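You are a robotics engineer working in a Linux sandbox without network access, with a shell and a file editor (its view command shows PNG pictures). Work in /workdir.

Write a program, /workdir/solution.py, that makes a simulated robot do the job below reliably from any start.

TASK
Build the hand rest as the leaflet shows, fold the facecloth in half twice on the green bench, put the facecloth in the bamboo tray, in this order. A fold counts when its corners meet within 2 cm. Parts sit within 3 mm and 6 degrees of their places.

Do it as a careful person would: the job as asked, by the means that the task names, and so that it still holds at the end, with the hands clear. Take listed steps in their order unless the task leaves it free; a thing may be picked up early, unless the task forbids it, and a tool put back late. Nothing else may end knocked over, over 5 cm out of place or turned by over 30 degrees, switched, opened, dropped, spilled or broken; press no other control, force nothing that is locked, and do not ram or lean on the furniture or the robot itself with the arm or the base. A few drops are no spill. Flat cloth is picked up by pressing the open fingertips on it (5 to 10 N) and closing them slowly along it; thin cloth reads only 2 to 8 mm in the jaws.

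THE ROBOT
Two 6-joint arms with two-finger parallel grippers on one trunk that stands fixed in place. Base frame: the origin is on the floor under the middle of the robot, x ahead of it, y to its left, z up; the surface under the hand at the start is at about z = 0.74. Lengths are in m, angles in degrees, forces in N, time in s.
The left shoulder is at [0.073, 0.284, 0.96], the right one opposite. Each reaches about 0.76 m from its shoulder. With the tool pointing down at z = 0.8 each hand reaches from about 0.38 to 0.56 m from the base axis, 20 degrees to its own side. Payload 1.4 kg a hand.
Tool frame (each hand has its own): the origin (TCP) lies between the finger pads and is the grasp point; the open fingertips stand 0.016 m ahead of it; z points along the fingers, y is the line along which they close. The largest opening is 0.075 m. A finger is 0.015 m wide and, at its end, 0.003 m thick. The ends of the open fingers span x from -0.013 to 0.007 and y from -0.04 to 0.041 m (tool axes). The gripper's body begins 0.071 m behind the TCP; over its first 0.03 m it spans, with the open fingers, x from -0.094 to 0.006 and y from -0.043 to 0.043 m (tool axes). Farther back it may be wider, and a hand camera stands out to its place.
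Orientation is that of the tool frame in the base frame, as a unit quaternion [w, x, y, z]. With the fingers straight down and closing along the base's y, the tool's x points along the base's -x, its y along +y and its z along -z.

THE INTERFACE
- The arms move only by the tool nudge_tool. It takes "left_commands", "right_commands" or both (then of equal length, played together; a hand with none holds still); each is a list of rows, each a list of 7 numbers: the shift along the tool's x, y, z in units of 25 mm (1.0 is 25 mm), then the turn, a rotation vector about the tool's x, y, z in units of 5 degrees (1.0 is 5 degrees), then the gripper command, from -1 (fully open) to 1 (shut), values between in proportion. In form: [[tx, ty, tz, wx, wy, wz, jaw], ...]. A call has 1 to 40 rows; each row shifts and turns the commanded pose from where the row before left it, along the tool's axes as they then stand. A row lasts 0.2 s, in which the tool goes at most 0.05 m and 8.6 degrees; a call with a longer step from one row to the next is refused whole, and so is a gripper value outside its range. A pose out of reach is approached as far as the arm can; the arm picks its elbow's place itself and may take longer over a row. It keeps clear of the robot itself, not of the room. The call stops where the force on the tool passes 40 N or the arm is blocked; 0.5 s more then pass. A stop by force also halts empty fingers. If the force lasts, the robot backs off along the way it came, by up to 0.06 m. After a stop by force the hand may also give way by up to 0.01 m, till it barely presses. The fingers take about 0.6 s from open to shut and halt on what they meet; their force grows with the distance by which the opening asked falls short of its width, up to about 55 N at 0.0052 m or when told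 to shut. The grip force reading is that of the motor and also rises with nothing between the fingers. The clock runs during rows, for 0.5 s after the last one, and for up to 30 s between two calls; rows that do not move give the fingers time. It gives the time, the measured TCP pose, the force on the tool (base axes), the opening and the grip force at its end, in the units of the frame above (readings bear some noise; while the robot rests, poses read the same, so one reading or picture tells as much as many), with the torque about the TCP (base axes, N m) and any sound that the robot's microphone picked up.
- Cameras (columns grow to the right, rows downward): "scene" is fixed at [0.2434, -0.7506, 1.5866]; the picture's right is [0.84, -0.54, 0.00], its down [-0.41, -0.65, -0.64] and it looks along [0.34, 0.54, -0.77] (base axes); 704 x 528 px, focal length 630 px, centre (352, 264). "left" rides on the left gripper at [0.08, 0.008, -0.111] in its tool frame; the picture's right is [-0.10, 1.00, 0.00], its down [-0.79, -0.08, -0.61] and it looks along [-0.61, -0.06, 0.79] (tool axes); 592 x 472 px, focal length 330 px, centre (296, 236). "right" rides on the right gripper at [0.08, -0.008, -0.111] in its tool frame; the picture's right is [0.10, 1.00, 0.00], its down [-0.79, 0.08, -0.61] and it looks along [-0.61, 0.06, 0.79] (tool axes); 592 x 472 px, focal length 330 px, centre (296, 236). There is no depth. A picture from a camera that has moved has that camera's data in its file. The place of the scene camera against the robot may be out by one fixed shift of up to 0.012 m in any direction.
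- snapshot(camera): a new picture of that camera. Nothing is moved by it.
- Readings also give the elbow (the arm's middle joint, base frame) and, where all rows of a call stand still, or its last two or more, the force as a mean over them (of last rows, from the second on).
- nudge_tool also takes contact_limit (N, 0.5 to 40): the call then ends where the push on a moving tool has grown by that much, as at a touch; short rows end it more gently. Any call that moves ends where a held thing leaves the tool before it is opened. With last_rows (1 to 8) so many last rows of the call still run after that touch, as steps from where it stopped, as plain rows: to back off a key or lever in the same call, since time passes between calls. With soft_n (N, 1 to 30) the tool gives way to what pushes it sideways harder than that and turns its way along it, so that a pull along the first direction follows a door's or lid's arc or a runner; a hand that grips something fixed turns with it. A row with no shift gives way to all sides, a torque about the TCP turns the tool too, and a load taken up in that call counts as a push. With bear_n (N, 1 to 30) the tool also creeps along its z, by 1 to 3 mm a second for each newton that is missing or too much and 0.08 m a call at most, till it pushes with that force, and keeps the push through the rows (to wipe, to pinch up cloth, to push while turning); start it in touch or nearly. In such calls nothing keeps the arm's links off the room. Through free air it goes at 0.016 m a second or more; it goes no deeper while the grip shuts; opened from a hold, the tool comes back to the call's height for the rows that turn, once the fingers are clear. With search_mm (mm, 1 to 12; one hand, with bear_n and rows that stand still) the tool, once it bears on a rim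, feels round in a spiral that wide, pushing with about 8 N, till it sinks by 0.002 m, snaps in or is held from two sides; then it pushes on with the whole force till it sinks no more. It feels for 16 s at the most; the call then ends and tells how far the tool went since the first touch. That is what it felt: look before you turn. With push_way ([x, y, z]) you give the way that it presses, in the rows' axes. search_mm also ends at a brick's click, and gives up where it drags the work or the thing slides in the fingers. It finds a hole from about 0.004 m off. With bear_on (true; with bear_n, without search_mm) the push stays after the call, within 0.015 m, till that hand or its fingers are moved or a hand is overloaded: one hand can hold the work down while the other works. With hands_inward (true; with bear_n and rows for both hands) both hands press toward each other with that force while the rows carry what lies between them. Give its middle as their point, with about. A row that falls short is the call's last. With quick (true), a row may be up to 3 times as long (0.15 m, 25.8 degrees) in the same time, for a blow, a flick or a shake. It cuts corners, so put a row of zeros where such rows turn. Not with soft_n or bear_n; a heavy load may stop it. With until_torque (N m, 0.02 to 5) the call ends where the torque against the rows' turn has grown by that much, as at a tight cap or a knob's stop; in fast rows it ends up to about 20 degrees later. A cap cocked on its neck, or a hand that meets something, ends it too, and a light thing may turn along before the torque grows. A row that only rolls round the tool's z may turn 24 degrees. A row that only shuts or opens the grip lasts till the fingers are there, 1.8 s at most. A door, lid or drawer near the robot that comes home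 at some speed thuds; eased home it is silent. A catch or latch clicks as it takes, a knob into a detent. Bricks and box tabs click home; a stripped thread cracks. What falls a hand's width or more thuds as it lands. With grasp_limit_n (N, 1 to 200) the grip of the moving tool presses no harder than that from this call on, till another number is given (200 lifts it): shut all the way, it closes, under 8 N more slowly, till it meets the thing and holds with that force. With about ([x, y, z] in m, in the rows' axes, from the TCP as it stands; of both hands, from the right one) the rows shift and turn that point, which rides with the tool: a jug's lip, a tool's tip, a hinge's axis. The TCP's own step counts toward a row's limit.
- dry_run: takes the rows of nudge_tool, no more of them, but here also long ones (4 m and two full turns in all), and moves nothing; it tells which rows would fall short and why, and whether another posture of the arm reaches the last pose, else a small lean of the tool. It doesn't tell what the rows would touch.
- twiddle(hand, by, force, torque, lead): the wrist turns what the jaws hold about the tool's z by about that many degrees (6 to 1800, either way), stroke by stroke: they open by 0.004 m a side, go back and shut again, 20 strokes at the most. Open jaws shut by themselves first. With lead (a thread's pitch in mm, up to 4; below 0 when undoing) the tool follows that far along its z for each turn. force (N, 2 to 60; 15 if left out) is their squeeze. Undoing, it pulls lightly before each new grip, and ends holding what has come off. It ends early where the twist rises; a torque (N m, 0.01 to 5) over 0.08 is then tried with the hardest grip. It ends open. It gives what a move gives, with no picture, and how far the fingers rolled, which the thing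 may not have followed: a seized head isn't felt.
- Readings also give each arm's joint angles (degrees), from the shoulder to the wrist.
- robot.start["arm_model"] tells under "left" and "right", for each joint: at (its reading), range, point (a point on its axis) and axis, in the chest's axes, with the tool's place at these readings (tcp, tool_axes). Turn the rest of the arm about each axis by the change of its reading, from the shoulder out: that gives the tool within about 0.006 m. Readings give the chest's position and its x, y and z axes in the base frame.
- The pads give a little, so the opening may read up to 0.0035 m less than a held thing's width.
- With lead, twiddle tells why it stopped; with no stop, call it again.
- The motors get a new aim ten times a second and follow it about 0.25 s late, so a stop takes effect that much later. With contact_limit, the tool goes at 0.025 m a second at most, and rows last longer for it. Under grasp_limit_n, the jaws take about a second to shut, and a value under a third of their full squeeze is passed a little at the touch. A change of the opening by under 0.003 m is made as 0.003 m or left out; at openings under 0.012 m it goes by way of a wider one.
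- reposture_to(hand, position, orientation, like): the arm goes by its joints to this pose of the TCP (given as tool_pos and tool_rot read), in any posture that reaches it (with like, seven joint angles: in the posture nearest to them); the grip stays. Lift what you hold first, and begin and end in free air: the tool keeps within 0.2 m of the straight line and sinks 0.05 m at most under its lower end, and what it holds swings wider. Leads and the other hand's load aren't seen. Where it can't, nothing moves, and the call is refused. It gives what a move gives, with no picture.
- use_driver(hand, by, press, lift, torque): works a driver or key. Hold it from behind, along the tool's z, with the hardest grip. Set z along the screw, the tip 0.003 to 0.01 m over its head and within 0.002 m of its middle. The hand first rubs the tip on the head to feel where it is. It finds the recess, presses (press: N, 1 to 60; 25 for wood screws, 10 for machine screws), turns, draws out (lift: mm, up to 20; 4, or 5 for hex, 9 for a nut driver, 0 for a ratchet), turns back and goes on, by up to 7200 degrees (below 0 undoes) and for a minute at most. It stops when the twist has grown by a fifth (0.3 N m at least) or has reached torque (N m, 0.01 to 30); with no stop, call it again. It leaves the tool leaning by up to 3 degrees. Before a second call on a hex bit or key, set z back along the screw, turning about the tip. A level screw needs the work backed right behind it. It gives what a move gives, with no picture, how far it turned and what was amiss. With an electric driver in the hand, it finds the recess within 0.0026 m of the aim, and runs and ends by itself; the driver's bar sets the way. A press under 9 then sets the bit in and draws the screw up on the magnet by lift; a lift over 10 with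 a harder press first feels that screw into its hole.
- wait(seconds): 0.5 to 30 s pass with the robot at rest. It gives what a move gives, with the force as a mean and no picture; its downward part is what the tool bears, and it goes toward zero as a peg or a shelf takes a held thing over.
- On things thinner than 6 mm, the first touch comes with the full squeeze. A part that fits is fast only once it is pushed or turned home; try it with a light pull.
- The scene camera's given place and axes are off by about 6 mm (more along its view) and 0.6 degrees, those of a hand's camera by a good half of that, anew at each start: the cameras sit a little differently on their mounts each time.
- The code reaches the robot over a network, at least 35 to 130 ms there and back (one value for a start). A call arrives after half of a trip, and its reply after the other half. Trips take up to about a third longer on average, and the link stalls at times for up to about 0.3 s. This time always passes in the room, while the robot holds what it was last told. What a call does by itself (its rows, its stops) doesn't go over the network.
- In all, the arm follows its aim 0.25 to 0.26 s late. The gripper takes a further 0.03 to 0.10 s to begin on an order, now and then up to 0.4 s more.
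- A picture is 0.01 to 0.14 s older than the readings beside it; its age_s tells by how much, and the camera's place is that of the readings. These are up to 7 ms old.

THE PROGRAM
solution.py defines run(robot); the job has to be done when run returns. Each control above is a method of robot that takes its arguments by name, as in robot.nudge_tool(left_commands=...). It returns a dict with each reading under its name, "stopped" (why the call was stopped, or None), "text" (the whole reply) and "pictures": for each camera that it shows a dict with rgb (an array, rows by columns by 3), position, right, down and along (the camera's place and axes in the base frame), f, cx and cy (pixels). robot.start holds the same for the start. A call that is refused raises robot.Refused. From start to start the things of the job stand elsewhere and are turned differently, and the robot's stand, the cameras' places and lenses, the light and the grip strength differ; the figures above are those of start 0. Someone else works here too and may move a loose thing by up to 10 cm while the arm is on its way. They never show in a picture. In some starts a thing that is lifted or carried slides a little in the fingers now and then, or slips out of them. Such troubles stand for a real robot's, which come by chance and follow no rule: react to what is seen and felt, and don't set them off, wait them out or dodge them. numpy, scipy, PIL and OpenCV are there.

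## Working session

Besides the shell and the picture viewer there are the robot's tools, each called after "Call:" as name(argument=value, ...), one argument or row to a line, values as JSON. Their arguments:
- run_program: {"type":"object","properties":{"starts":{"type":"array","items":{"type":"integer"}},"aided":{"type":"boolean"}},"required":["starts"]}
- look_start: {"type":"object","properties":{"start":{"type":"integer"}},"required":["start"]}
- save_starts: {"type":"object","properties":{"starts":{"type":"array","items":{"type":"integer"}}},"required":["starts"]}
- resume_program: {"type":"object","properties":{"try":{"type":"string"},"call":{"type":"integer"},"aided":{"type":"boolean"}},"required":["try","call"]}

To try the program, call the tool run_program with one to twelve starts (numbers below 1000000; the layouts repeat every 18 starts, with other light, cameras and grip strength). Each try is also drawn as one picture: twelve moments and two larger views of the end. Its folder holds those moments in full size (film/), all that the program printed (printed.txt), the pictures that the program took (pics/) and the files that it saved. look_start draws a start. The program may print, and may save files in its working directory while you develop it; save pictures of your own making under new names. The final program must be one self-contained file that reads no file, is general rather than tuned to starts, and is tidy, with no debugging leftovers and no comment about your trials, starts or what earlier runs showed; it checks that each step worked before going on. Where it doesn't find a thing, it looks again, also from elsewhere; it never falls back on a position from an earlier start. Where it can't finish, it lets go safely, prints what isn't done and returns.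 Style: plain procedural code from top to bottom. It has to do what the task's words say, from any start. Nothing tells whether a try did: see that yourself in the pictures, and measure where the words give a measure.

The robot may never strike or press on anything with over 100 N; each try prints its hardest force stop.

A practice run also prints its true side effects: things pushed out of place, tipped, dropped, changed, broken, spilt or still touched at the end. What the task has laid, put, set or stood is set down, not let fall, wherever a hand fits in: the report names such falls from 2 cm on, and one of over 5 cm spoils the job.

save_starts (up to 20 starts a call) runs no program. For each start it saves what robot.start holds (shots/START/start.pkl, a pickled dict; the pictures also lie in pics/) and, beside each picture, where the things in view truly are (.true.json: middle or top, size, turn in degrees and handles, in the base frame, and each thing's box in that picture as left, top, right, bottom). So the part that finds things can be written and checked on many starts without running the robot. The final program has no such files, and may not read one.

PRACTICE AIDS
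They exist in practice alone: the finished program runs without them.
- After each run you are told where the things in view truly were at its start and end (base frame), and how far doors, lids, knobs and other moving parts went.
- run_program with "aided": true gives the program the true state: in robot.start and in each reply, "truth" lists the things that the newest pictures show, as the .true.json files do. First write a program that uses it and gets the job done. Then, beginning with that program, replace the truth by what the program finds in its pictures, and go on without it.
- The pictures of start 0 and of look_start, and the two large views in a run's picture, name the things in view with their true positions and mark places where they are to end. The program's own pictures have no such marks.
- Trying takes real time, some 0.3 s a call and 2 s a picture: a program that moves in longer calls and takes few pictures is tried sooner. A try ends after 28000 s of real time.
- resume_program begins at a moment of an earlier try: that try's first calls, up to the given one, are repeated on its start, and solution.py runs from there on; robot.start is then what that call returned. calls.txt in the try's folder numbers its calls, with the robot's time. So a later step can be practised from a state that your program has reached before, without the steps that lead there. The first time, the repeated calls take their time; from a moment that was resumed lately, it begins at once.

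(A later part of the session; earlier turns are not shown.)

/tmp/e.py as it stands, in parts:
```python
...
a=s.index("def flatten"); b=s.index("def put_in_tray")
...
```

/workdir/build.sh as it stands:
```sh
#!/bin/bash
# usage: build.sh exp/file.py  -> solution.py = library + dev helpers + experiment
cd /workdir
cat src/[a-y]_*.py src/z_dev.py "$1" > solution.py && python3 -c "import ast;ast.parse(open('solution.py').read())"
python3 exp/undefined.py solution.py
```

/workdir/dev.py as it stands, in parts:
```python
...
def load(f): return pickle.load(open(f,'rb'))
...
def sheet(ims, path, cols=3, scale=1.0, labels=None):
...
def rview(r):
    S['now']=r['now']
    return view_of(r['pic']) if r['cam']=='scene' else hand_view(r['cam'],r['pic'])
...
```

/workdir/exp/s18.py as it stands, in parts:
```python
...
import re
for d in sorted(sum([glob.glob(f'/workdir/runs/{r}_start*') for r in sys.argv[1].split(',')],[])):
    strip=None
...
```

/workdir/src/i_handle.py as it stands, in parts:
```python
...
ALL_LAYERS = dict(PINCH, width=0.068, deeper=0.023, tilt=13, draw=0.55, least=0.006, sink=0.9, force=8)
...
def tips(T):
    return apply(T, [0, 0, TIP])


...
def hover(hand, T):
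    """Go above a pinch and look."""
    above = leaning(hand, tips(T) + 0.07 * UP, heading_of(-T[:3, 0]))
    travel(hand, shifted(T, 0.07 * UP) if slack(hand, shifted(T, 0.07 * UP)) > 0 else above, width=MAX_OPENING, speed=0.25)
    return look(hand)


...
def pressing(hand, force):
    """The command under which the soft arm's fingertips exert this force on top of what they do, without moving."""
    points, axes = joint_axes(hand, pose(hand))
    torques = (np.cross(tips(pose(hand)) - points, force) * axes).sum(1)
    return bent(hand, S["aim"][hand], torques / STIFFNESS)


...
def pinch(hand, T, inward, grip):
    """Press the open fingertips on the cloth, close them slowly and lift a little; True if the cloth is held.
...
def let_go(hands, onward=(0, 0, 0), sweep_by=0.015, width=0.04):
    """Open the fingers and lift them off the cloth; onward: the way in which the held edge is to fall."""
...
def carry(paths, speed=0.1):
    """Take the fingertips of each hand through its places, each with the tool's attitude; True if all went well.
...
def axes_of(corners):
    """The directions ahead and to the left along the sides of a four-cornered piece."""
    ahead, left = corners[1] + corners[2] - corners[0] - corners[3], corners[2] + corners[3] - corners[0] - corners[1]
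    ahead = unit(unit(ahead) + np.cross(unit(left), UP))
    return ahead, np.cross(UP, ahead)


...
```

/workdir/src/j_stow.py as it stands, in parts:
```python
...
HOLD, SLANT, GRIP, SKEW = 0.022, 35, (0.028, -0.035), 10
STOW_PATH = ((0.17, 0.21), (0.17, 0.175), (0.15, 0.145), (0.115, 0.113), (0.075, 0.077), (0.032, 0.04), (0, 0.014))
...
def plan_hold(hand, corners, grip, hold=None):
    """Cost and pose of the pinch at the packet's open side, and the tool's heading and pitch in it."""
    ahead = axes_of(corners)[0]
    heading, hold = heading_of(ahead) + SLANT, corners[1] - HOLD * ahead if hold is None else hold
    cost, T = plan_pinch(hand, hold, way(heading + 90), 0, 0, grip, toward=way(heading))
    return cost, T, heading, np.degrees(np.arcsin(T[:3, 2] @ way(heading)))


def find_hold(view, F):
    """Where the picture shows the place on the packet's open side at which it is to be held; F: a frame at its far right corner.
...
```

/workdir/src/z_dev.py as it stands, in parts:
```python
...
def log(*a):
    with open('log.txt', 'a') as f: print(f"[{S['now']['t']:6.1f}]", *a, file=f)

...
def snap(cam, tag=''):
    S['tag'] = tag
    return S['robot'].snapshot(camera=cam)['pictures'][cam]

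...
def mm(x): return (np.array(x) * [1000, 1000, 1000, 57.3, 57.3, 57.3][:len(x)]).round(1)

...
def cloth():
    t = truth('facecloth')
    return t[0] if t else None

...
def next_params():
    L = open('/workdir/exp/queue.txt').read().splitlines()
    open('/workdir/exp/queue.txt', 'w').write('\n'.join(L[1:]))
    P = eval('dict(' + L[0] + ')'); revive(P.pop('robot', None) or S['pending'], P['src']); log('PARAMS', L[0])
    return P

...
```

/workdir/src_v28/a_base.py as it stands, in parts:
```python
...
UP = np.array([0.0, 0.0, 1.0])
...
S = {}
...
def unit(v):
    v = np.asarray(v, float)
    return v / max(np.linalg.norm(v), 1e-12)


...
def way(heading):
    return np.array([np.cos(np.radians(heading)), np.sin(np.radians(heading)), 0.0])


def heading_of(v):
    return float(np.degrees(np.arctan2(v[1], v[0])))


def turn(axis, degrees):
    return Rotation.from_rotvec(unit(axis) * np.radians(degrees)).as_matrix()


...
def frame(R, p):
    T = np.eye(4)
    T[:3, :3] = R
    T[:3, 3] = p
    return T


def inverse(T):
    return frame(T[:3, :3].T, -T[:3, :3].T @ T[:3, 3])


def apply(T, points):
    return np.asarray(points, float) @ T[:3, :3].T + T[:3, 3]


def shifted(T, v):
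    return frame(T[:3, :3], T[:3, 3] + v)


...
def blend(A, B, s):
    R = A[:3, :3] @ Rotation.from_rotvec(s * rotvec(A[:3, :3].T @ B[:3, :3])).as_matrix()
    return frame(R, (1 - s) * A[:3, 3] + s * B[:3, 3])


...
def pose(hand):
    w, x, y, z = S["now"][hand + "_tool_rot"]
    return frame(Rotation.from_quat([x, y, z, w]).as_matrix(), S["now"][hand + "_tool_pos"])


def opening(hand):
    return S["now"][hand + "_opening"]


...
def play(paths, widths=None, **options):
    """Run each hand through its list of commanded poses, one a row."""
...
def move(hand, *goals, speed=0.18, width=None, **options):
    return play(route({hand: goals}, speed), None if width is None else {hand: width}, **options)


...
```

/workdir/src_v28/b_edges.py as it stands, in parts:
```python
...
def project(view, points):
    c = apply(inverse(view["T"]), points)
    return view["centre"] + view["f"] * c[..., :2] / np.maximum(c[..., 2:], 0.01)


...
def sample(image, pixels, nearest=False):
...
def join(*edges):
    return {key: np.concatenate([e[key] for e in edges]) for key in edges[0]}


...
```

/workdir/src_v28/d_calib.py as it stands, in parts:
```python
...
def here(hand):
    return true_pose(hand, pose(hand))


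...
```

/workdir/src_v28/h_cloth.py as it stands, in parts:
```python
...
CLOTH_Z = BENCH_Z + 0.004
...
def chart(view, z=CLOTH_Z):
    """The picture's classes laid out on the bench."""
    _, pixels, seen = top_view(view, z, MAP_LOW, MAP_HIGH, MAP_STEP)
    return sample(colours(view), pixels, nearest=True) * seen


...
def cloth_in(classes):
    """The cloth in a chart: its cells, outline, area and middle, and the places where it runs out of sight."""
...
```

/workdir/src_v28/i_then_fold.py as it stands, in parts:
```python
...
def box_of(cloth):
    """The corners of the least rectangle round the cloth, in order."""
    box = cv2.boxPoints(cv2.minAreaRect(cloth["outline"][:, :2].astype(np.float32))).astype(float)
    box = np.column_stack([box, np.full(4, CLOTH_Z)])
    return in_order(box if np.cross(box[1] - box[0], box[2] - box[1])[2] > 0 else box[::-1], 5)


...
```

```bash
cd /workdir && cp -r src src_v29 && sed -n 1,196p src/a_base.py && sed -n 230,253p src/a_base.py
```

```text
import re

import cv2
import numpy as np
from scipy import ndimage
from scipy.optimize import least_squares
from scipy.spatial.transform import Rotation
from scipy.stats import theilslopes

UP = np.array([0.0, 0.0, 1.0])
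HANDS = ("left", "right")
MAX_OPENING = 0.075
TIP = 0.016
S = {}


class Unfinished(Exception):
    """A step that could not be brought about."""


# ---------------------------------------------------------------- geometry

def unit(v):
    v = np.asarray(v, float)
    return v / max(np.linalg.norm(v), 1e-12)


def wrap(angle, period=360.0):
    return (angle + period / 2) % period - period / 2


def way(heading):
    return np.array([np.cos(np.radians(heading)), np.sin(np.radians(heading)), 0.0])


def heading_of(v):
    return float(np.degrees(np.arctan2(v[1], v[0])))


def turn(axis, degrees):
    return Rotation.from_rotvec(unit(axis) * np.radians(degrees)).as_matrix()


def ramp(value, zero, one):
    return np.clip((value - zero) / (one - zero), 0, 1)


def rotvec(R):
    return Rotation.from_matrix(R).as_rotvec()


def frame(R, p):
    T = np.eye(4)
    T[:3, :3] = R
    T[:3, 3] = p
    return T


def inverse(T):
    return frame(T[:3, :3].T, -T[:3, :3].T @ T[:3, 3])


def apply(T, points):
    return np.asarray(points, float) @ T[:3, :3].T + T[:3, 3]


def shifted(T, v):
    return frame(T[:3, :3], T[:3, 3] + v)


def nudge(x):
    """The pose for a shift and a rotation vector."""
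    return frame(Rotation.from_rotvec(x[3:]).as_matrix(), x[:3])


def offset(A, B):
    """The shift and rotation vector, in A's axes, that lead to B."""
    D = inverse(A) @ B
    return np.concatenate([D[:3, 3], rotvec(D[:3, :3])])


def spread(*sizes):
    """Covariance of a pose from its three shifts (m) and three turns (degrees)."""
    return np.diag((np.concatenate([sizes[:3], np.radians(sizes[3:])]) + 1e-7) ** 2)


def blend(A, B, s):
    R = A[:3, :3] @ Rotation.from_rotvec(s * rotvec(A[:3, :3].T @ B[:3, :3])).as_matrix()
    return frame(R, (1 - s) * A[:3, 3] + s * B[:3, 3])


def down_pose(p, heading, pitch=0.0, roll=0.0):
    """Fingers down, camera looking along heading; pitch swings the tips that way, roll to its left."""
    ahead, left = way(heading), way(heading + 90)
    R = np.column_stack([-ahead, left, -UP])
    return frame(turn(ahead, roll) @ turn(left, -pitch) @ R, p)


# ---------------------------------------------------------------- arm model

def read_arm_model(start):
    chest = frame(np.array(start["chest axes"]).T, start["chest position"])
    S["arm"] = {}
    for hand in HANDS:
        model = start["arm_model"][hand]
        P, A, at = apply(chest, model["point"]), np.array(model["axis"]), model["at"]
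        wrist = P[5] + A[5] * np.dot(P[6] - P[5], A[5])
        upper, fore = P[3] - P[1], P[4] - P[3]
        bend = np.degrees(np.arccos(np.dot(unit(upper), unit(fore))))
        S["arm"][hand] = dict(
            base=np.array([P[0][0], P[0][1], P[1][2]]), offset=np.linalg.norm((P[1] - P[0])[:2]),
            links=[np.linalg.norm(v) for v in (upper, fore, wrist - P[4])],
            wrist=np.array(model["tool_axes"]) @ (wrist - apply(chest, model["tcp"])),
            kink=at[3] - bend, range=np.array(model["range"])[[0, 1, 3, 4, 5, 6]], sign=A[0][2])


def joints(hand, T):
    """Joint angles for a tool pose and the length by which the arm could still stretch."""
    arm = S["arm"][hand]
    l1, l2, l3 = arm["links"]
    z = T[:3, 2]
    w = apply(T, arm["wrist"]) - arm["base"]
    azimuth = heading_of(w)
    out, side = way(azimuth), way(azimuth + 90)
    slope = np.arctan2(z @ out, z[2]) % (2 * np.pi)
    r = w @ out - arm["offset"] - l3 * np.sin(slope)
    h = w[2] - l3 * np.cos(slope)
    d = np.hypot(r, h)
    bend = np.arccos(np.clip((d * d - l1 * l1 - l2 * l2) / (2 * l1 * l2), -1, 1))
    q2 = np.degrees(np.arctan2(r, h) - np.arctan2(l2 * np.sin(bend), l1 + l2 * np.cos(bend)))
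    q3 = np.degrees(bend) + arm["kink"]
    q5 = 90 - np.degrees(np.arcsin(np.clip(z @ side, -1, 1))) * arm["sign"]
    y0 = unit(side - z * (z @ side))
    q6 = np.degrees(np.arctan2(np.cross(y0, T[:3, 1]) @ z, y0 @ T[:3, 1])) * arm["sign"]
    return np.array([azimuth * arm["sign"], q2, q3, np.degrees(slope) - q2 - q3, q5, q6]), l1 + l2 - d


def tool_at(hand, q):
    """The tool pose for these joint angles."""
    arm = S["arm"][hand]
    out, side = way(q[0] * arm["sign"]), way(q[0] * arm["sign"] + 90)
    slopes = np.radians([q[1], q[1] + q[2] - arm["kink"], q[1] + q[2] + q[3]])
    links = np.outer(np.sin(slopes), out) + np.outer(np.cos(slopes), UP)
    swing = np.radians(90 - q[4]) * arm["sign"]
    z = np.cos(swing) * links[2] + np.sin(swing) * side
    y = turn(z, q[5] * arm["sign"]) @ unit(side - z * (z @ side))
    R = np.column_stack([np.cross(y, z), y, z])
    return frame(R, arm["base"] + arm["offset"] * out + arm["links"] @ links - R @ arm["wrist"])


def joint_axes(hand, T):
    """A point on each joint's axis and its direction, with the tool at T."""
    arm = S["arm"][hand]
    l1, l2, l3 = arm["links"]
    q = joints(hand, T)[0]
    out, side = way(q[0] * arm["sign"]), way(q[0] * arm["sign"] + 90)
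    link = lambda angle: np.sin(np.radians(angle)) * out + np.cos(np.radians(angle)) * UP
    shoulder, wrist = arm["base"] + arm["offset"] * out, apply(T, arm["wrist"])
    last = link(q[1] + q[2] + q[3])
    points = [arm["base"], shoulder, shoulder + l1 * link(q[1]), wrist - l3 * last, wrist, wrist]
    return np.array(points), np.array([UP, side, side, side, np.cross(side, last), T[:3, 2]])


def bent(hand, T, angles):
    """The tool's pose once the joints have turned on by these angles (radians)."""
    points, axes = joint_axes(hand, T)
    for point, R in zip(points[::-1], Rotation.from_rotvec(axes * angles[:, None]).as_matrix()[::-1]):
        T = frame(R, point - R @ point) @ T
    return T


# ---------------------------------------------------------------- moving

def take(reply):
    S["now"] = reply
    return reply


def pose(hand):
    w, x, y, z = S["now"][hand + "_tool_rot"]
    return frame(Rotation.from_quat([x, y, z, w]).as_matrix(), S["now"][hand + "_tool_pos"])


def opening(hand):
    return S["now"][hand + "_opening"]


def jaw_value(width):
    return float(np.clip(1 - 2 * width / MAX_OPENING, -1, 1))


def row(A, B, width):
    D = inverse(A) @ B
    return [*map(float, D[:3, 3] / 0.025), *map(float, np.degrees(rotvec(D[:3, :3])) / 5), jaw_value(width)]




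def sweep(hand, A, B):
    """Poses from A to B with the joints turning evenly."""
    a, b = joints(hand, A)[0], joints(hand, B)[0]
    return [tool_at(hand, a + s * (b - a)) for s in np.linspace(0, 1, int(np.abs(b - a).max() / 8) + 3)[1:-1]] + [B]


def move(hand, *goals, speed=0.18, width=None, **options):
    return play(route({hand: goals}, speed), None if width is None else {hand: width}, **options)


def set_jaws(hand, width, rows=1, **options):
    widths = np.linspace(S["jaw"][hand], width, rows + 1)[1:]
    return play({hand: [S["aim"][hand]] * rows}, {hand: widths}, **options)


def begin(robot):
    S.clear()
    S["robot"] = robot
    take(robot.start)
    read_arm_model(robot.start)
    S["aim"] = {hand: pose(hand) for hand in HANDS}
    S["jaw"] = {hand: MAX_OPENING for hand in HANDS}
```

```bash
cd /workdir && cat > exp/t31.py <<'EOF'

def close_in_place(hand, closing, grip):
    def inner(T, width):
        return tips(T) + width / 2 * T[:3, 1] * np.sign(T[:3, 1] @ closing)
    spot, lead = inner(pose(hand), grip["width"]), pressing(hand, closing * [1, 1, 0])
    stages = [(grip["width"], grip["tilt"]), *grip["arc"]]
    for (before, was), (width, tilt) in zip(stages, stages[1:]):
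        goal = frame(turn(np.cross(closing, UP), tilt - was) @ lead[:3, :3], 0)
        goal = shifted(goal, inner(lead, before) - inner(goal, width) + (spot - inner(pose(hand), before)) * [1, 1, 0] - grip["sink"] * UP)
        play({hand: [blend(S["aim"][hand], goal, 0.7), goal]}, {hand: [(before + width) / 2, width]})
        lead = S["aim"][hand]
        log('   stage', round(1000 * width), mm(inner(pose(hand), width) - spot), S['now'][hand + '_contact_force'], opening(hand), round(np.degrees(np.arcsin(pose(hand)[2, 1] * np.sign(pose(hand)[:3, 1] @ closing))), 1))
        if round(1000 * width) in S.get('staged', ()): layers('w%d' % (1000 * width)); snap(hand, 'stage')

def layers(tag):
    snap('scene', tag); c = cloth()
    if not c: return log('L', tag, 'unseen')
    E = np.array(c['own_corners']) * 1000
    if 'order' not in S:
        order = np.argsort(E[:, 2])
        S['order'] = order if abs(order[0] - order[2]) == 2 else order[[0, 1, 3, 2]]
    s = np.linalg.norm((E - np.roll(E, 1, 0))[:, :2], axis=1).max(); E = E[S['order']]
    log('L %-8s' % tag, ' '.join('(%3d %3d %3d)' % tuple(e) for e in E - [*E[0, :2], 740]), 'sides %d' % s, E[0, :2].round(), 'o%.1f' % (1000 * opening('right')))
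    return s

def run(robot):
    S['pending'] = robot; S['now'] = robot.start
    P = next_params()
    globals()['cshow'] = lambda *a: None
    hand = 'right'; corners = box_of(S['cloth']); ahead, left = axes_of(corners); mid = corners.mean(0)
    G = dict(dict(ALL_LAYERS, sink=0.002, pitch=10), **P.get('grip', {})); G['arc'] = [(w / 1000, t) for w, t in P['arc']]
    S['staged'] = P.get('staged', ())
    move('left', shifted(S['aim']['left'], [0.05, 0.2, -0.03]), speed=0.25)
    global HOLD, SLANT
    HOLD = P.get('hold', HOLD); SLANT = P.get('slant', SLANT)
    hold = find_hold(hover(hand, plan_hold(hand, corners, G)[1]), frame(turn(UP, heading_of(ahead)), corners[1]))
    cost, T, h, pitch = plan_hold(hand, corners, G, hold); r = P.get('roll', 15)
    log('P pitch', round(pitch), round(cost), hold, r)
    if cost > 200 or not pinch(hand, T, way(h + 90), G): return layers('failed')
    layers('pinched'); snap(hand, 'pinched')
    start = tips(here(hand)); back = unit(corners[3] - start * [1, 1, 0] - CLOTH_Z * UP); end = start + np.array([-0.01, 0.01, 0])
    top = end + 0.17 * back + 0.2 * UP
    carry({hand: [(start + (top - start) * [s ** 1.5, s ** 1.5, s], h, pitch, r) for s in (0.2, 0.5, 0.75, 1)]}, 0.1)
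    layers('hang')
    carry({hand: [(end + s * back + (z - 0.014) * UP, h, pitch, r) for s, z in STOW_PATH]}, 0.07)
    let_go([hand], -back, 0.0)
    move(hand, shifted(S['aim'][hand], 0.03 * UP))
    layers('tried')
EOF
./build.sh exp/t31.py
cat > exp/queue.txt <<'EOF'
src='042_start176', arc=[(58,13),(50,14.5),(44,7),(38,-1),(30,-4),(20,2)], staged=(50,38,20)
src='042_start176', arc=[(58,13),(52,14),(48,6),(44,-4),(38,-14),(29,-14),(20,-4)], staged=(44,29)
EOF
```

```text
DUPLICATE ['close_in_place', 'run']
```

Call:
resume_program(
  try="042_start176",
  call=184,
  aided=true,
)

```text
start 176: the program ran to its end; ended at 351 s after 32 calls; force stops 0; side effects: none; picture: runs/067_start176/film.png
truly, at the start (base frame, m): walnut bridge middle [0.494, -0.233, 0.756], turned 174.0 degrees; brass leg middle [0.559, -0.098, 0.782], turned -7.0 degrees; brass leg middle [0.47, -0.088, 0.782], turned -7.0 degrees; wrist cushion middle [0.559, -0.163, 0.759], turned 171.0 degrees; wrist cushion middle [0.446, -0.15, 0.759], turned 175.0 degrees; facecloth middle [0.527, 0.176, 0.755], its own corners [[0.461, 0.195, 0.743], [0.442, 0.087, 0.752], [0.649, 0.195, 0.743], [0.52, 0.343, 0.745]], 48% lying open; green bench top [0.627, -0.003, 0.74], turned -90.0 degrees; bamboo tray top [0.5, -0.177, 0.747], turned 173.0 degrees; bamboo tray middle [0.497, -0.208, 0.751], turned 173.0 degrees
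truly, at the end (base frame, m): walnut bridge middle [0.494, -0.233, 0.756], turned 174.0 degrees; brass leg middle [0.559, -0.098, 0.782], turned -7.0 degrees; brass leg middle [0.47, -0.088, 0.782], turned -7.0 degrees; wrist cushion middle [0.559, -0.163, 0.759], turned 171.0 degrees; wrist cushion middle [0.446, -0.15, 0.759], turned 175.0 degrees; facecloth middle [0.473, 0.08, 0.754], its own corners [[0.554, 0.01, 0.752], [0.568, 0.021, 0.743], [0.565, 0.038, 0.743], [0.442, 0.0, 0.743]], 31% lying open; green bench top [0.627, -0.003, 0.74], turned -90.0 degrees; bamboo tray top [0.5, -0.177, 0.747], turned 173.0 degrees; bamboo tray middle [0.497, -0.208, 0.751], turned 173.0 degrees; hand rest leaflet middle [0.812, -0.156, 0.873], turned -104.0 degrees
```

```bash
cd /workdir; cat runs/067*/log.txt | cut -c1-150
```

```text
[ 312.1] PARAMS src='042_start176', arc=[(58,13),(50,14.5),(44,7),(38,-1),(30,-4),(20,2)], staged=(50,38,20)
[ 314.3]   cut short: ['joint 4 at its end (1 is at the shoulder']
[ 319.6]   hold [-15.] 0 [-13.7] 0
[ 319.6] P pitch 25 57 [0.5417 0.0025 0.744 ] 15
[ 325.5]   touched right [0.6 0.3 1. ] 1.9
[ 328.7]    stage 58 [ 0.2 -0.7 -1.9] [0.6, -2.3, 7.5] 0.0585 14.1
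[ 329.6]    stage 50 [ 0.7 -1.6 -2.8] [2.1, -1.7, 8.0] 0.05 15.1
[ 329.6] L w50      (  0   0   3) ( 14   5   7) (  9   5  14) ( -6   0  22) sides 15 [570.  -7.] o50.0
[ 330.8]    stage 44 [ 1.  -0.5 -4.7] [2.6, -1.8, 7.7] 0.044 8.5
[ 331.9]    stage 38 [ 0.3  1.3 -4.4] [3.9, 2.0, 8.2] 0.0377 -0.5
[ 331.9] L w38      (  0   0   3) (  5  11  26) ( -1  18  26) (-17  12  41) sides 20 [570.  -6.] o37.7
[ 333.0]    stage 30 [ 0.1  1.4 -5.7] [0.3, -0.1, 10.2] 0.0292 -3.3
[ 334.0]    stage 20 [ 0.4  1.2 -5.4] [0.4, -0.3, 9.2] 0.0192 2.1
[ 334.0] L w20      (  0   0   3) (-10  26  32) (-11  35  24) (-35  37  50) sides 50 [571.  -6.] o19.2
[ 335.3]   shut right [-13.6  19.2   1.4] [-1.3, -1.6, 9.7] 0.007
[ 337.5] L pinched  (  0   0   4) (-10  25  31) (-14  36  26) (-29  25  52) sides 38 [570.  -1.] o6.7
[ 341.4] L hang     (  0   0   8) (  8 127 219) (  2 133 217) (-14 119 243) sides 127 [428.  31.] o6.7
[ 351.2] L tried    (  0   0   3) (123  38   3) (126  21   3) (112  10  12) sides 128 [442.   0.] o39.6
```

```bash
cd /workdir && grep -h " L \|shut\|touched\|P pitch" runs/064_start176/log.txt | cut -c1-130; rm -f pics/a.png; python3 - <<'EOF'
exec(open('/workdir/dev.py').read())
ims=[];lab=[]
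for d in ('067_start176','064_start176'):
  for f in sorted(glob.glob('/workdir/runs/'+d+'/snap_*right*')):
    if 'hover' in f and d[:3]=='064': continue
    r=load(f); im=r['pic']['rgb']
    im=cv2.resize(im[::-1,::-1][30:290,150:410],(400,400),interpolation=cv2.INTER_CUBIC)
    ims.append((255*(im/255.)**0.7).astype(np.uint8)); lab.append(d[:3]+' '+os.path.basename(f)[9:-4])
sheet(ims[:6],'pics/a.png',3,1.0,lab)
EOF
```

```text
[ 312.1] L start    (  0   0   3) ( 14   4   9) ( 13   0  14) ( -5  -1  20) sides 18 [567.  -4.] o75.1
[ 319.4] P pitch 25 80 [0.543  0.0025 0.744 ] 15
[ 325.6]   touched right [ 0.5 -0.1  1.1] 2.6
[ 335.8]   shut right [-17.8  25.6  -0.6] [0.1, -1.3, 10.6] 0.0081
[ 338.1] L pinched  (  0   0  12) ( 15  -2  24) ( 12   4  27) (  3  -7  55) sides 15 [542.  39.] o8.1
[ 342.5] L hang     (  0   0 202) ( 14  -2 215) ( 10   4 218) (  1  -9 245) sides 15 [413. 165.] o8.1
[ 347.8] L laid     (  0   0  17) ( 16  -1  29) ( 12   5  31) (  4  -7  59) sides 16 [532.  55.] o8.1
[ 352.6] L tried    (  0   0   3) ( 15  11   5) ( 18   3   7) (  6  -5  18) sides 18 [555.  34.] o40.0
```

View /workdir/pics/a.png

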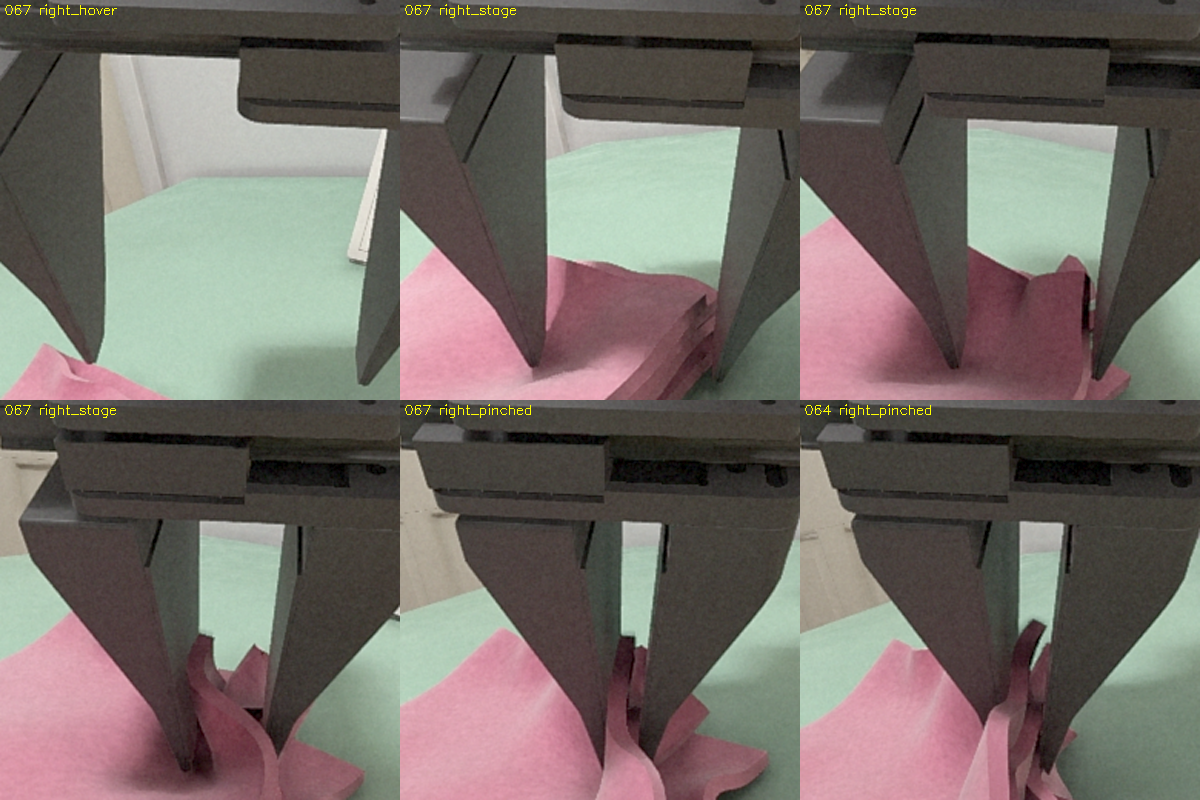

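```bash
cd /workdir && cat > exp/queue.txt <<'EOF'
src='042_start176', arc=[(58,13),(50,14.5),(41,17),(35,9),(28,-2),(20,-2)], staged=(41,35,28,20)
EOF
```

```text
(no output)
```

Call:
resume_program(
  try="042_start176",
  call=184,
  aided=true,
)

```text
start 176: the program ran to its end; ended at 352 s after 34 calls; force stops 0; side effects: none; picture: runs/068_start176/film.png
truly, at the start (base frame, m): walnut bridge middle [0.494, -0.233, 0.756], turned 174.0 degrees; brass leg middle [0.559, -0.098, 0.782], turned -7.0 degrees; brass leg middle [0.47, -0.088, 0.782], turned -7.0 degrees; wrist cushion middle [0.559, -0.163, 0.759], turned 171.0 degrees; wrist cushion middle [0.446, -0.15, 0.759], turned 175.0 degrees; facecloth middle [0.527, 0.176, 0.755], its own corners [[0.461, 0.195, 0.743], [0.442, 0.087, 0.752], [0.649, 0.195, 0.743], [0.52, 0.343, 0.745]], 48% lying open; green bench top [0.627, -0.003, 0.74], turned -90.0 degrees; bamboo tray top [0.5, -0.177, 0.747], turned 173.0 degrees; bamboo tray middle [0.497, -0.208, 0.751], turned 173.0 degrees
truly, at the end (base frame, m): walnut bridge middle [0.494, -0.233, 0.756], turned 174.0 degrees; brass leg middle [0.559, -0.098, 0.782], turned -7.0 degrees; brass leg middle [0.47, -0.088, 0.782], turned -7.0 degrees; wrist cushion middle [0.559, -0.163, 0.759], turned 171.0 degrees; wrist cushion middle [0.446, -0.15, 0.759], turned 175.0 degrees; facecloth middle [0.472, 0.083, 0.753], its own corners [[0.548, 0.009, 0.75], [0.565, 0.02, 0.743], [0.563, 0.037, 0.744], [0.43, 0.004, 0.749]], 31% lying open; green bench top [0.627, -0.003, 0.74], turned -90.0 degrees; bamboo tray top [0.5, -0.177, 0.747], turned 173.0 degrees; bamboo tray middle [0.497, -0.208, 0.751], turned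 173.0 degrees; hand rest leaflet middle [0.812, -0.156, 0.873], turned -104.0 degrees
```

```bash
cd /workdir; tail -n +5 runs/068*/log.txt | cut -c1-150; rm -f pics/a.png; cat > exp/s19.py <<'EOF'
exec(open('/workdir/dev.py').read())
ims=[];lab=[]
for d in sys.argv[1:]:
  for f in sorted(glob.glob('/workdir/runs/'+d+'*/snap_*right*')):
    if 'hover' in f: continue
    r=load(f); im=r['pic']['rgb']
    im=cv2.resize(im[::-1,::-1][130:300,190:390],(400,340),interpolation=cv2.INTER_CUBIC)
    ims.append((255*(im/255.)**0.7).astype(np.uint8)); lab.append(d[:3]+' '+os.path.basename(f)[9:-4])
sheet(ims[:6],'pics/a.png',3,0.9,lab)
EOF
python3 exp/s19.py 068
```

```text
[ 325.3]   touched right [ 0.6 -0.1  1.5] 1.7
[ 328.6]    stage 58 [ 0.9  0.  -1.3] [1.5, -1.0, 8.8] 0.0585 13.6
[ 329.6]    stage 50 [ 0.6 -0.8 -2. ] [0.9, -2.1, 9.0] 0.05 14.8
[ 330.6]    stage 41 [ 0.6 -1.  -2.7] [-4.5, -4.0, 8.1] 0.04 17.7
[ 330.6] L w41      (  0   0   3) ( 15   0   8) (  8   5  14) ( -5  -3  22) sides 15 [564.   2.] o40.0
[ 331.7]    stage 35 [ 0.4  0.1 -4.2] [-1.6, -3.6, 8.3] 0.034 10.0
[ 331.7] L w35      (  0   0   9) ( 15  -2  13) (  8   6  20) ( -4  -1  29) sides 15 [560.   7.] o34.0
[ 333.0]    stage 28 [-0.4  2.6 -5.2] [-5.4, -4.2, 9.9] 0.027 -1.3
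[ 333.0] L w28      (  0   0  17) ( 12   0  24) (  7   8  27) (-17  14  51) sides 24 [556.  13.] o27.0
[ 334.1]    stage 20 [ 0.1  2.1 -5.2] [-1.2, -2.1, 8.4] 0.0192 -1.4
[ 334.1] L w20      (  0   0  17) ( 11   2  29) (  8   9  26) (-13  13  52) sides 21 [552.  19.] o19.2
[ 335.4]   shut right [-14.6  19.    1.5] [0.6, -0.2, 8.8] 0.007
[ 337.6] L pinched  (  0   0  16) ( -8  22  31) (-13  30  29) (-25  19  55) sides 31 [570.   6.] o6.7
[ 341.7] L hang     (  0   0  15) ( 14 122 215) (  8 128 215) ( -4 114 240) sides 122 [421.  34.] o6.7
[ 351.6] L tried    (  0   0   9) (133  33   4) (135  16   3) (118   5  10) sides 137 [430.   4.] o39.6
```

View /workdir/pics/a.png

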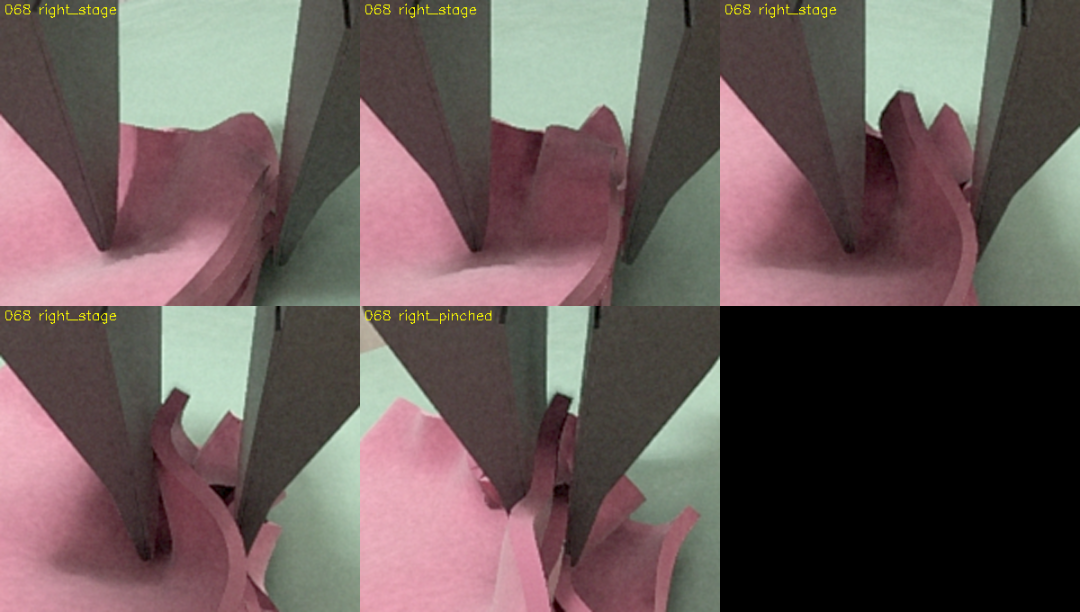

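```bash
cd /workdir && cat > exp/s20.py <<'EOF'
# collect survey views of packets and strips with their truth -> /tmp/packs.pkl
exec(open('/workdir/dev.py').read())
out=[]
for d in sorted(sum([glob.glob(f'/workdir/runs/{r}_start*') for r in sys.argv[1].split(',')],[])):
    fs=sorted(glob.glob(d+'/snap_*')); o=None
    for i,f in enumerate(fs):
        tag=f.split('_')[-1][:-4]
        if tag not in('folded','fetched','stowed') or 'survey' not in fs[i-1]: continue
        r=load(fs[i-1]); c=[q for q in load(f)['truth'] if q['name']=='facecloth']
        if not c: continue
        c=c[0]; E=np.array(c['own_corners'])
        S.update(r['S']); v=rview(r)
        cl=cloth_in(chart(v))
        if not cl: continue
        out.append(dict(name=d.split('/')[-1].replace('start','')+' '+tag[:4],tag=tag,E=E,truth=c,view={k:v[k] for k in v if k in('rgb','T','f','cx','cy','K','free','smooth','hand')},cloth=cl,keys=list(v)))
pickle.dump(out,open(sys.argv[2],'wb')); print(len(out),out[0]['keys'])
EOF
python3 exp/s20.py 039,040,041,042,066 /tmp/packs.pkl; grep -n "def top_view" -A16 src/*.py; grep -n "def view_of" -A14 src/*.py;  grep -n "def sample" -A8 src/*.py; grep -n "def project" -A8 src/*.py
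```

```text
171 ['rgb', 'smooth', 'T', 'f', 'centre', 'free', 'hand', 'read', 'tool']
src/b_edges.py:212:def top_view(view, z, low, high, step):
src/b_edges.py-213-    """The picture laid out on the level plane at height z (rows along x, columns along y), and what of it is seen."""
src/b_edges.py-214-    grid = np.stack(np.meshgrid(np.arange(low[0], high[0], step), np.arange(low[1], high[1], step), [z], indexing="ij"), -1)[:, :, 0]
src/b_edges.py-215-    pixels, rays = project(view, grid), grid - view["T"][:3, 3]
src/b_edges.py-216-    steep = (rays @ view["T"][:3, 2] > 0.02) & (-rays[..., 2] > 0.4 * np.linalg.norm(rays, axis=2))
src/b_edges.py-217-    return grid, pixels, (sample(view["free"], pixels, nearest=True) > 0) & steep
src/b_edges.py:12:def view_of(picture):
src/b_edges.py-13-    R = Rotation.from_matrix(np.column_stack([picture["right"], picture["down"], picture["along"]])).as_matrix()
src/b_edges.py-14-    rgb = np.ascontiguousarray(picture["rgb"]).astype(np.uint8)
src/b_edges.py-15-    smooth = cv2.GaussianBlur(rgb.astype(np.float32), (0, 0), 0.8)
src/b_edges.py-16-    return dict(rgb=rgb, smooth=smooth + 12, T=frame(R, picture["position"]), f=picture["f"],
src/b_edges.py-17-                centre=np.array([picture["cx"], picture["cy"]]) - 0.5, free=np.ones(rgb.shape[:2], np.uint8))
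src/b_edges.py-18-
src/b_edges.py-19-
src/b_edges.py-20-def mask_gripper(view, mount, width):
src/b_edges.py-21-    """Mark what a hand's own gripper hides from its camera."""
src/b_edges.py-22-    own = dict(view, T=mount)
src/b_edges.py-23-    pieces = [np.vstack([FINGER_OUT[:2], FINGER_IN[:3]]), np.vstack([FINGER_OUT[1:], FINGER_IN[2:]])]
src/b_edges.py-24-    hidden = np.zeros_like(view["free"])
src/b_edges.py-25-    for points in [PALM] + [(p + [0, width / 2, 0]) * [1, side, 1] for p in pieces for side in (-1, 1)]:
src/b_edges.py-26-        cv2.fillConvexPoly(hidden, cv2.convexHull(np.round(project(own, points)).astype(np.int32)), 1)
src/b_edges.py:42:def sample(image, pixels, nearest=False):
src/b_edges.py-43-    pixels = np.asarray(pixels, np.float32)
src/b_edges.py-44-    flat = pixels.reshape(-1, 2)
src/b_edges.py-45-    padded = np.zeros((-(-max(len(flat), 1) // 1024) * 1024, 2), np.float32)
src/b_edges.py-46-    padded[:len(flat)] = np.clip(flat, -3000, 3000)
src/b_edges.py-47-    out = cv2.remap(image, padded.reshape(-1, 1024, 2), None, cv2.INTER_NEAREST if nearest else cv2.INTER_LINEAR,
src/b_edges.py-48-                    borderMode=cv2.BORDER_CONSTANT if nearest else cv2.BORDER_REPLICATE)
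src/b_edges.py-49-    return out.reshape((-1,) + image.shape[2:])[:len(flat)].reshape(pixels.shape[:-1] + image.shape[2:])
src/b_edges.py-50-
src/b_edges.py:30:def project(view, points):
src/b_edges.py-31-    c = apply(inverse(view["T"]), points)
src/b_edges.py-32-    return view["centre"] + view["f"] * c[..., :2] / np.maximum(c[..., 2:], 0.01)
src/b_edges.py-33-
src/b_edges.py-34-
src/b_edges.py-35-def on_plane(view, pixels, z):
src/b_edges.py-36-    """Where the rays through these pixels meet the level plane at height z."""
src/b_edges.py-37-    d = (np.asarray(pixels, float) - view["centre"]) / view["f"]
src/b_edges.py-38-    rays = np.concatenate([d, np.ones_like(d[..., :1])], -1) @ view["T"][:3, :3].T
```

```bash
cd /workdir && cat > exp/s21.py <<'EOF'
exec(open('/workdir/dev.py').read())
D=load('/tmp/packs.pkl')
def prep(p):
    v=p['view']; v['centre']=np.array([295.5,235.5]); E=p['E']
    if np.ptp(E[:,:2],axis=0).max()>0.07: return None
    box=box_of(p['cloth']); k=np.linalg.norm(box-E.mean(0),axis=1).argmin(); box=np.roll(box,1-k,0)
    F=frame(turn(UP,heading_of(axes_of(box)[0])),box[1])
    o=np.argsort(E[:,2]); o=o if abs(o[0]-o[2])==2 else o[[0,1,3,2]]
    return v,F,apply(inverse(F),E[o])
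if __name__=='__main__':
  ims=[];lab=[]
  for p in D:
    q=prep(p)
    if not q or p['tag']!=sys.argv[1]: continue
    v,F,E=q
    g=np.stack(np.meshgrid(0.01-0.0005*np.arange(180),0.08-0.0005*np.arange(190),[0.017+0.007*(p['tag']=='stowed')],indexing='ij'),-1)[:,:,0]
    im=sample(v['rgb'],project(v,apply(F,g))).astype(float)
    m=np.median(im[100:,:90].reshape(-1,3),0); im=np.clip(128+(im/m-1)*300,0,255).astype(np.uint8)
    for e,col in zip(E,((255,0,0),(0,255,0),(0,0,255),(255,255,0))): cv2.circle(im,(int((0.08-e[1])*2000),int((0.01-e[0])*2000)),2,col,-1)
    ims.append(im); lab.append(p['name'][:7])
  n=int(sys.argv[2]); print(len(ims)); sheet(ims[n:n+30],'pics/a.png',6,1.0,lab[n:n+30])
EOF
rm -f pics/a.png; python3 exp/s21.py folded 20
```

```text
55
```

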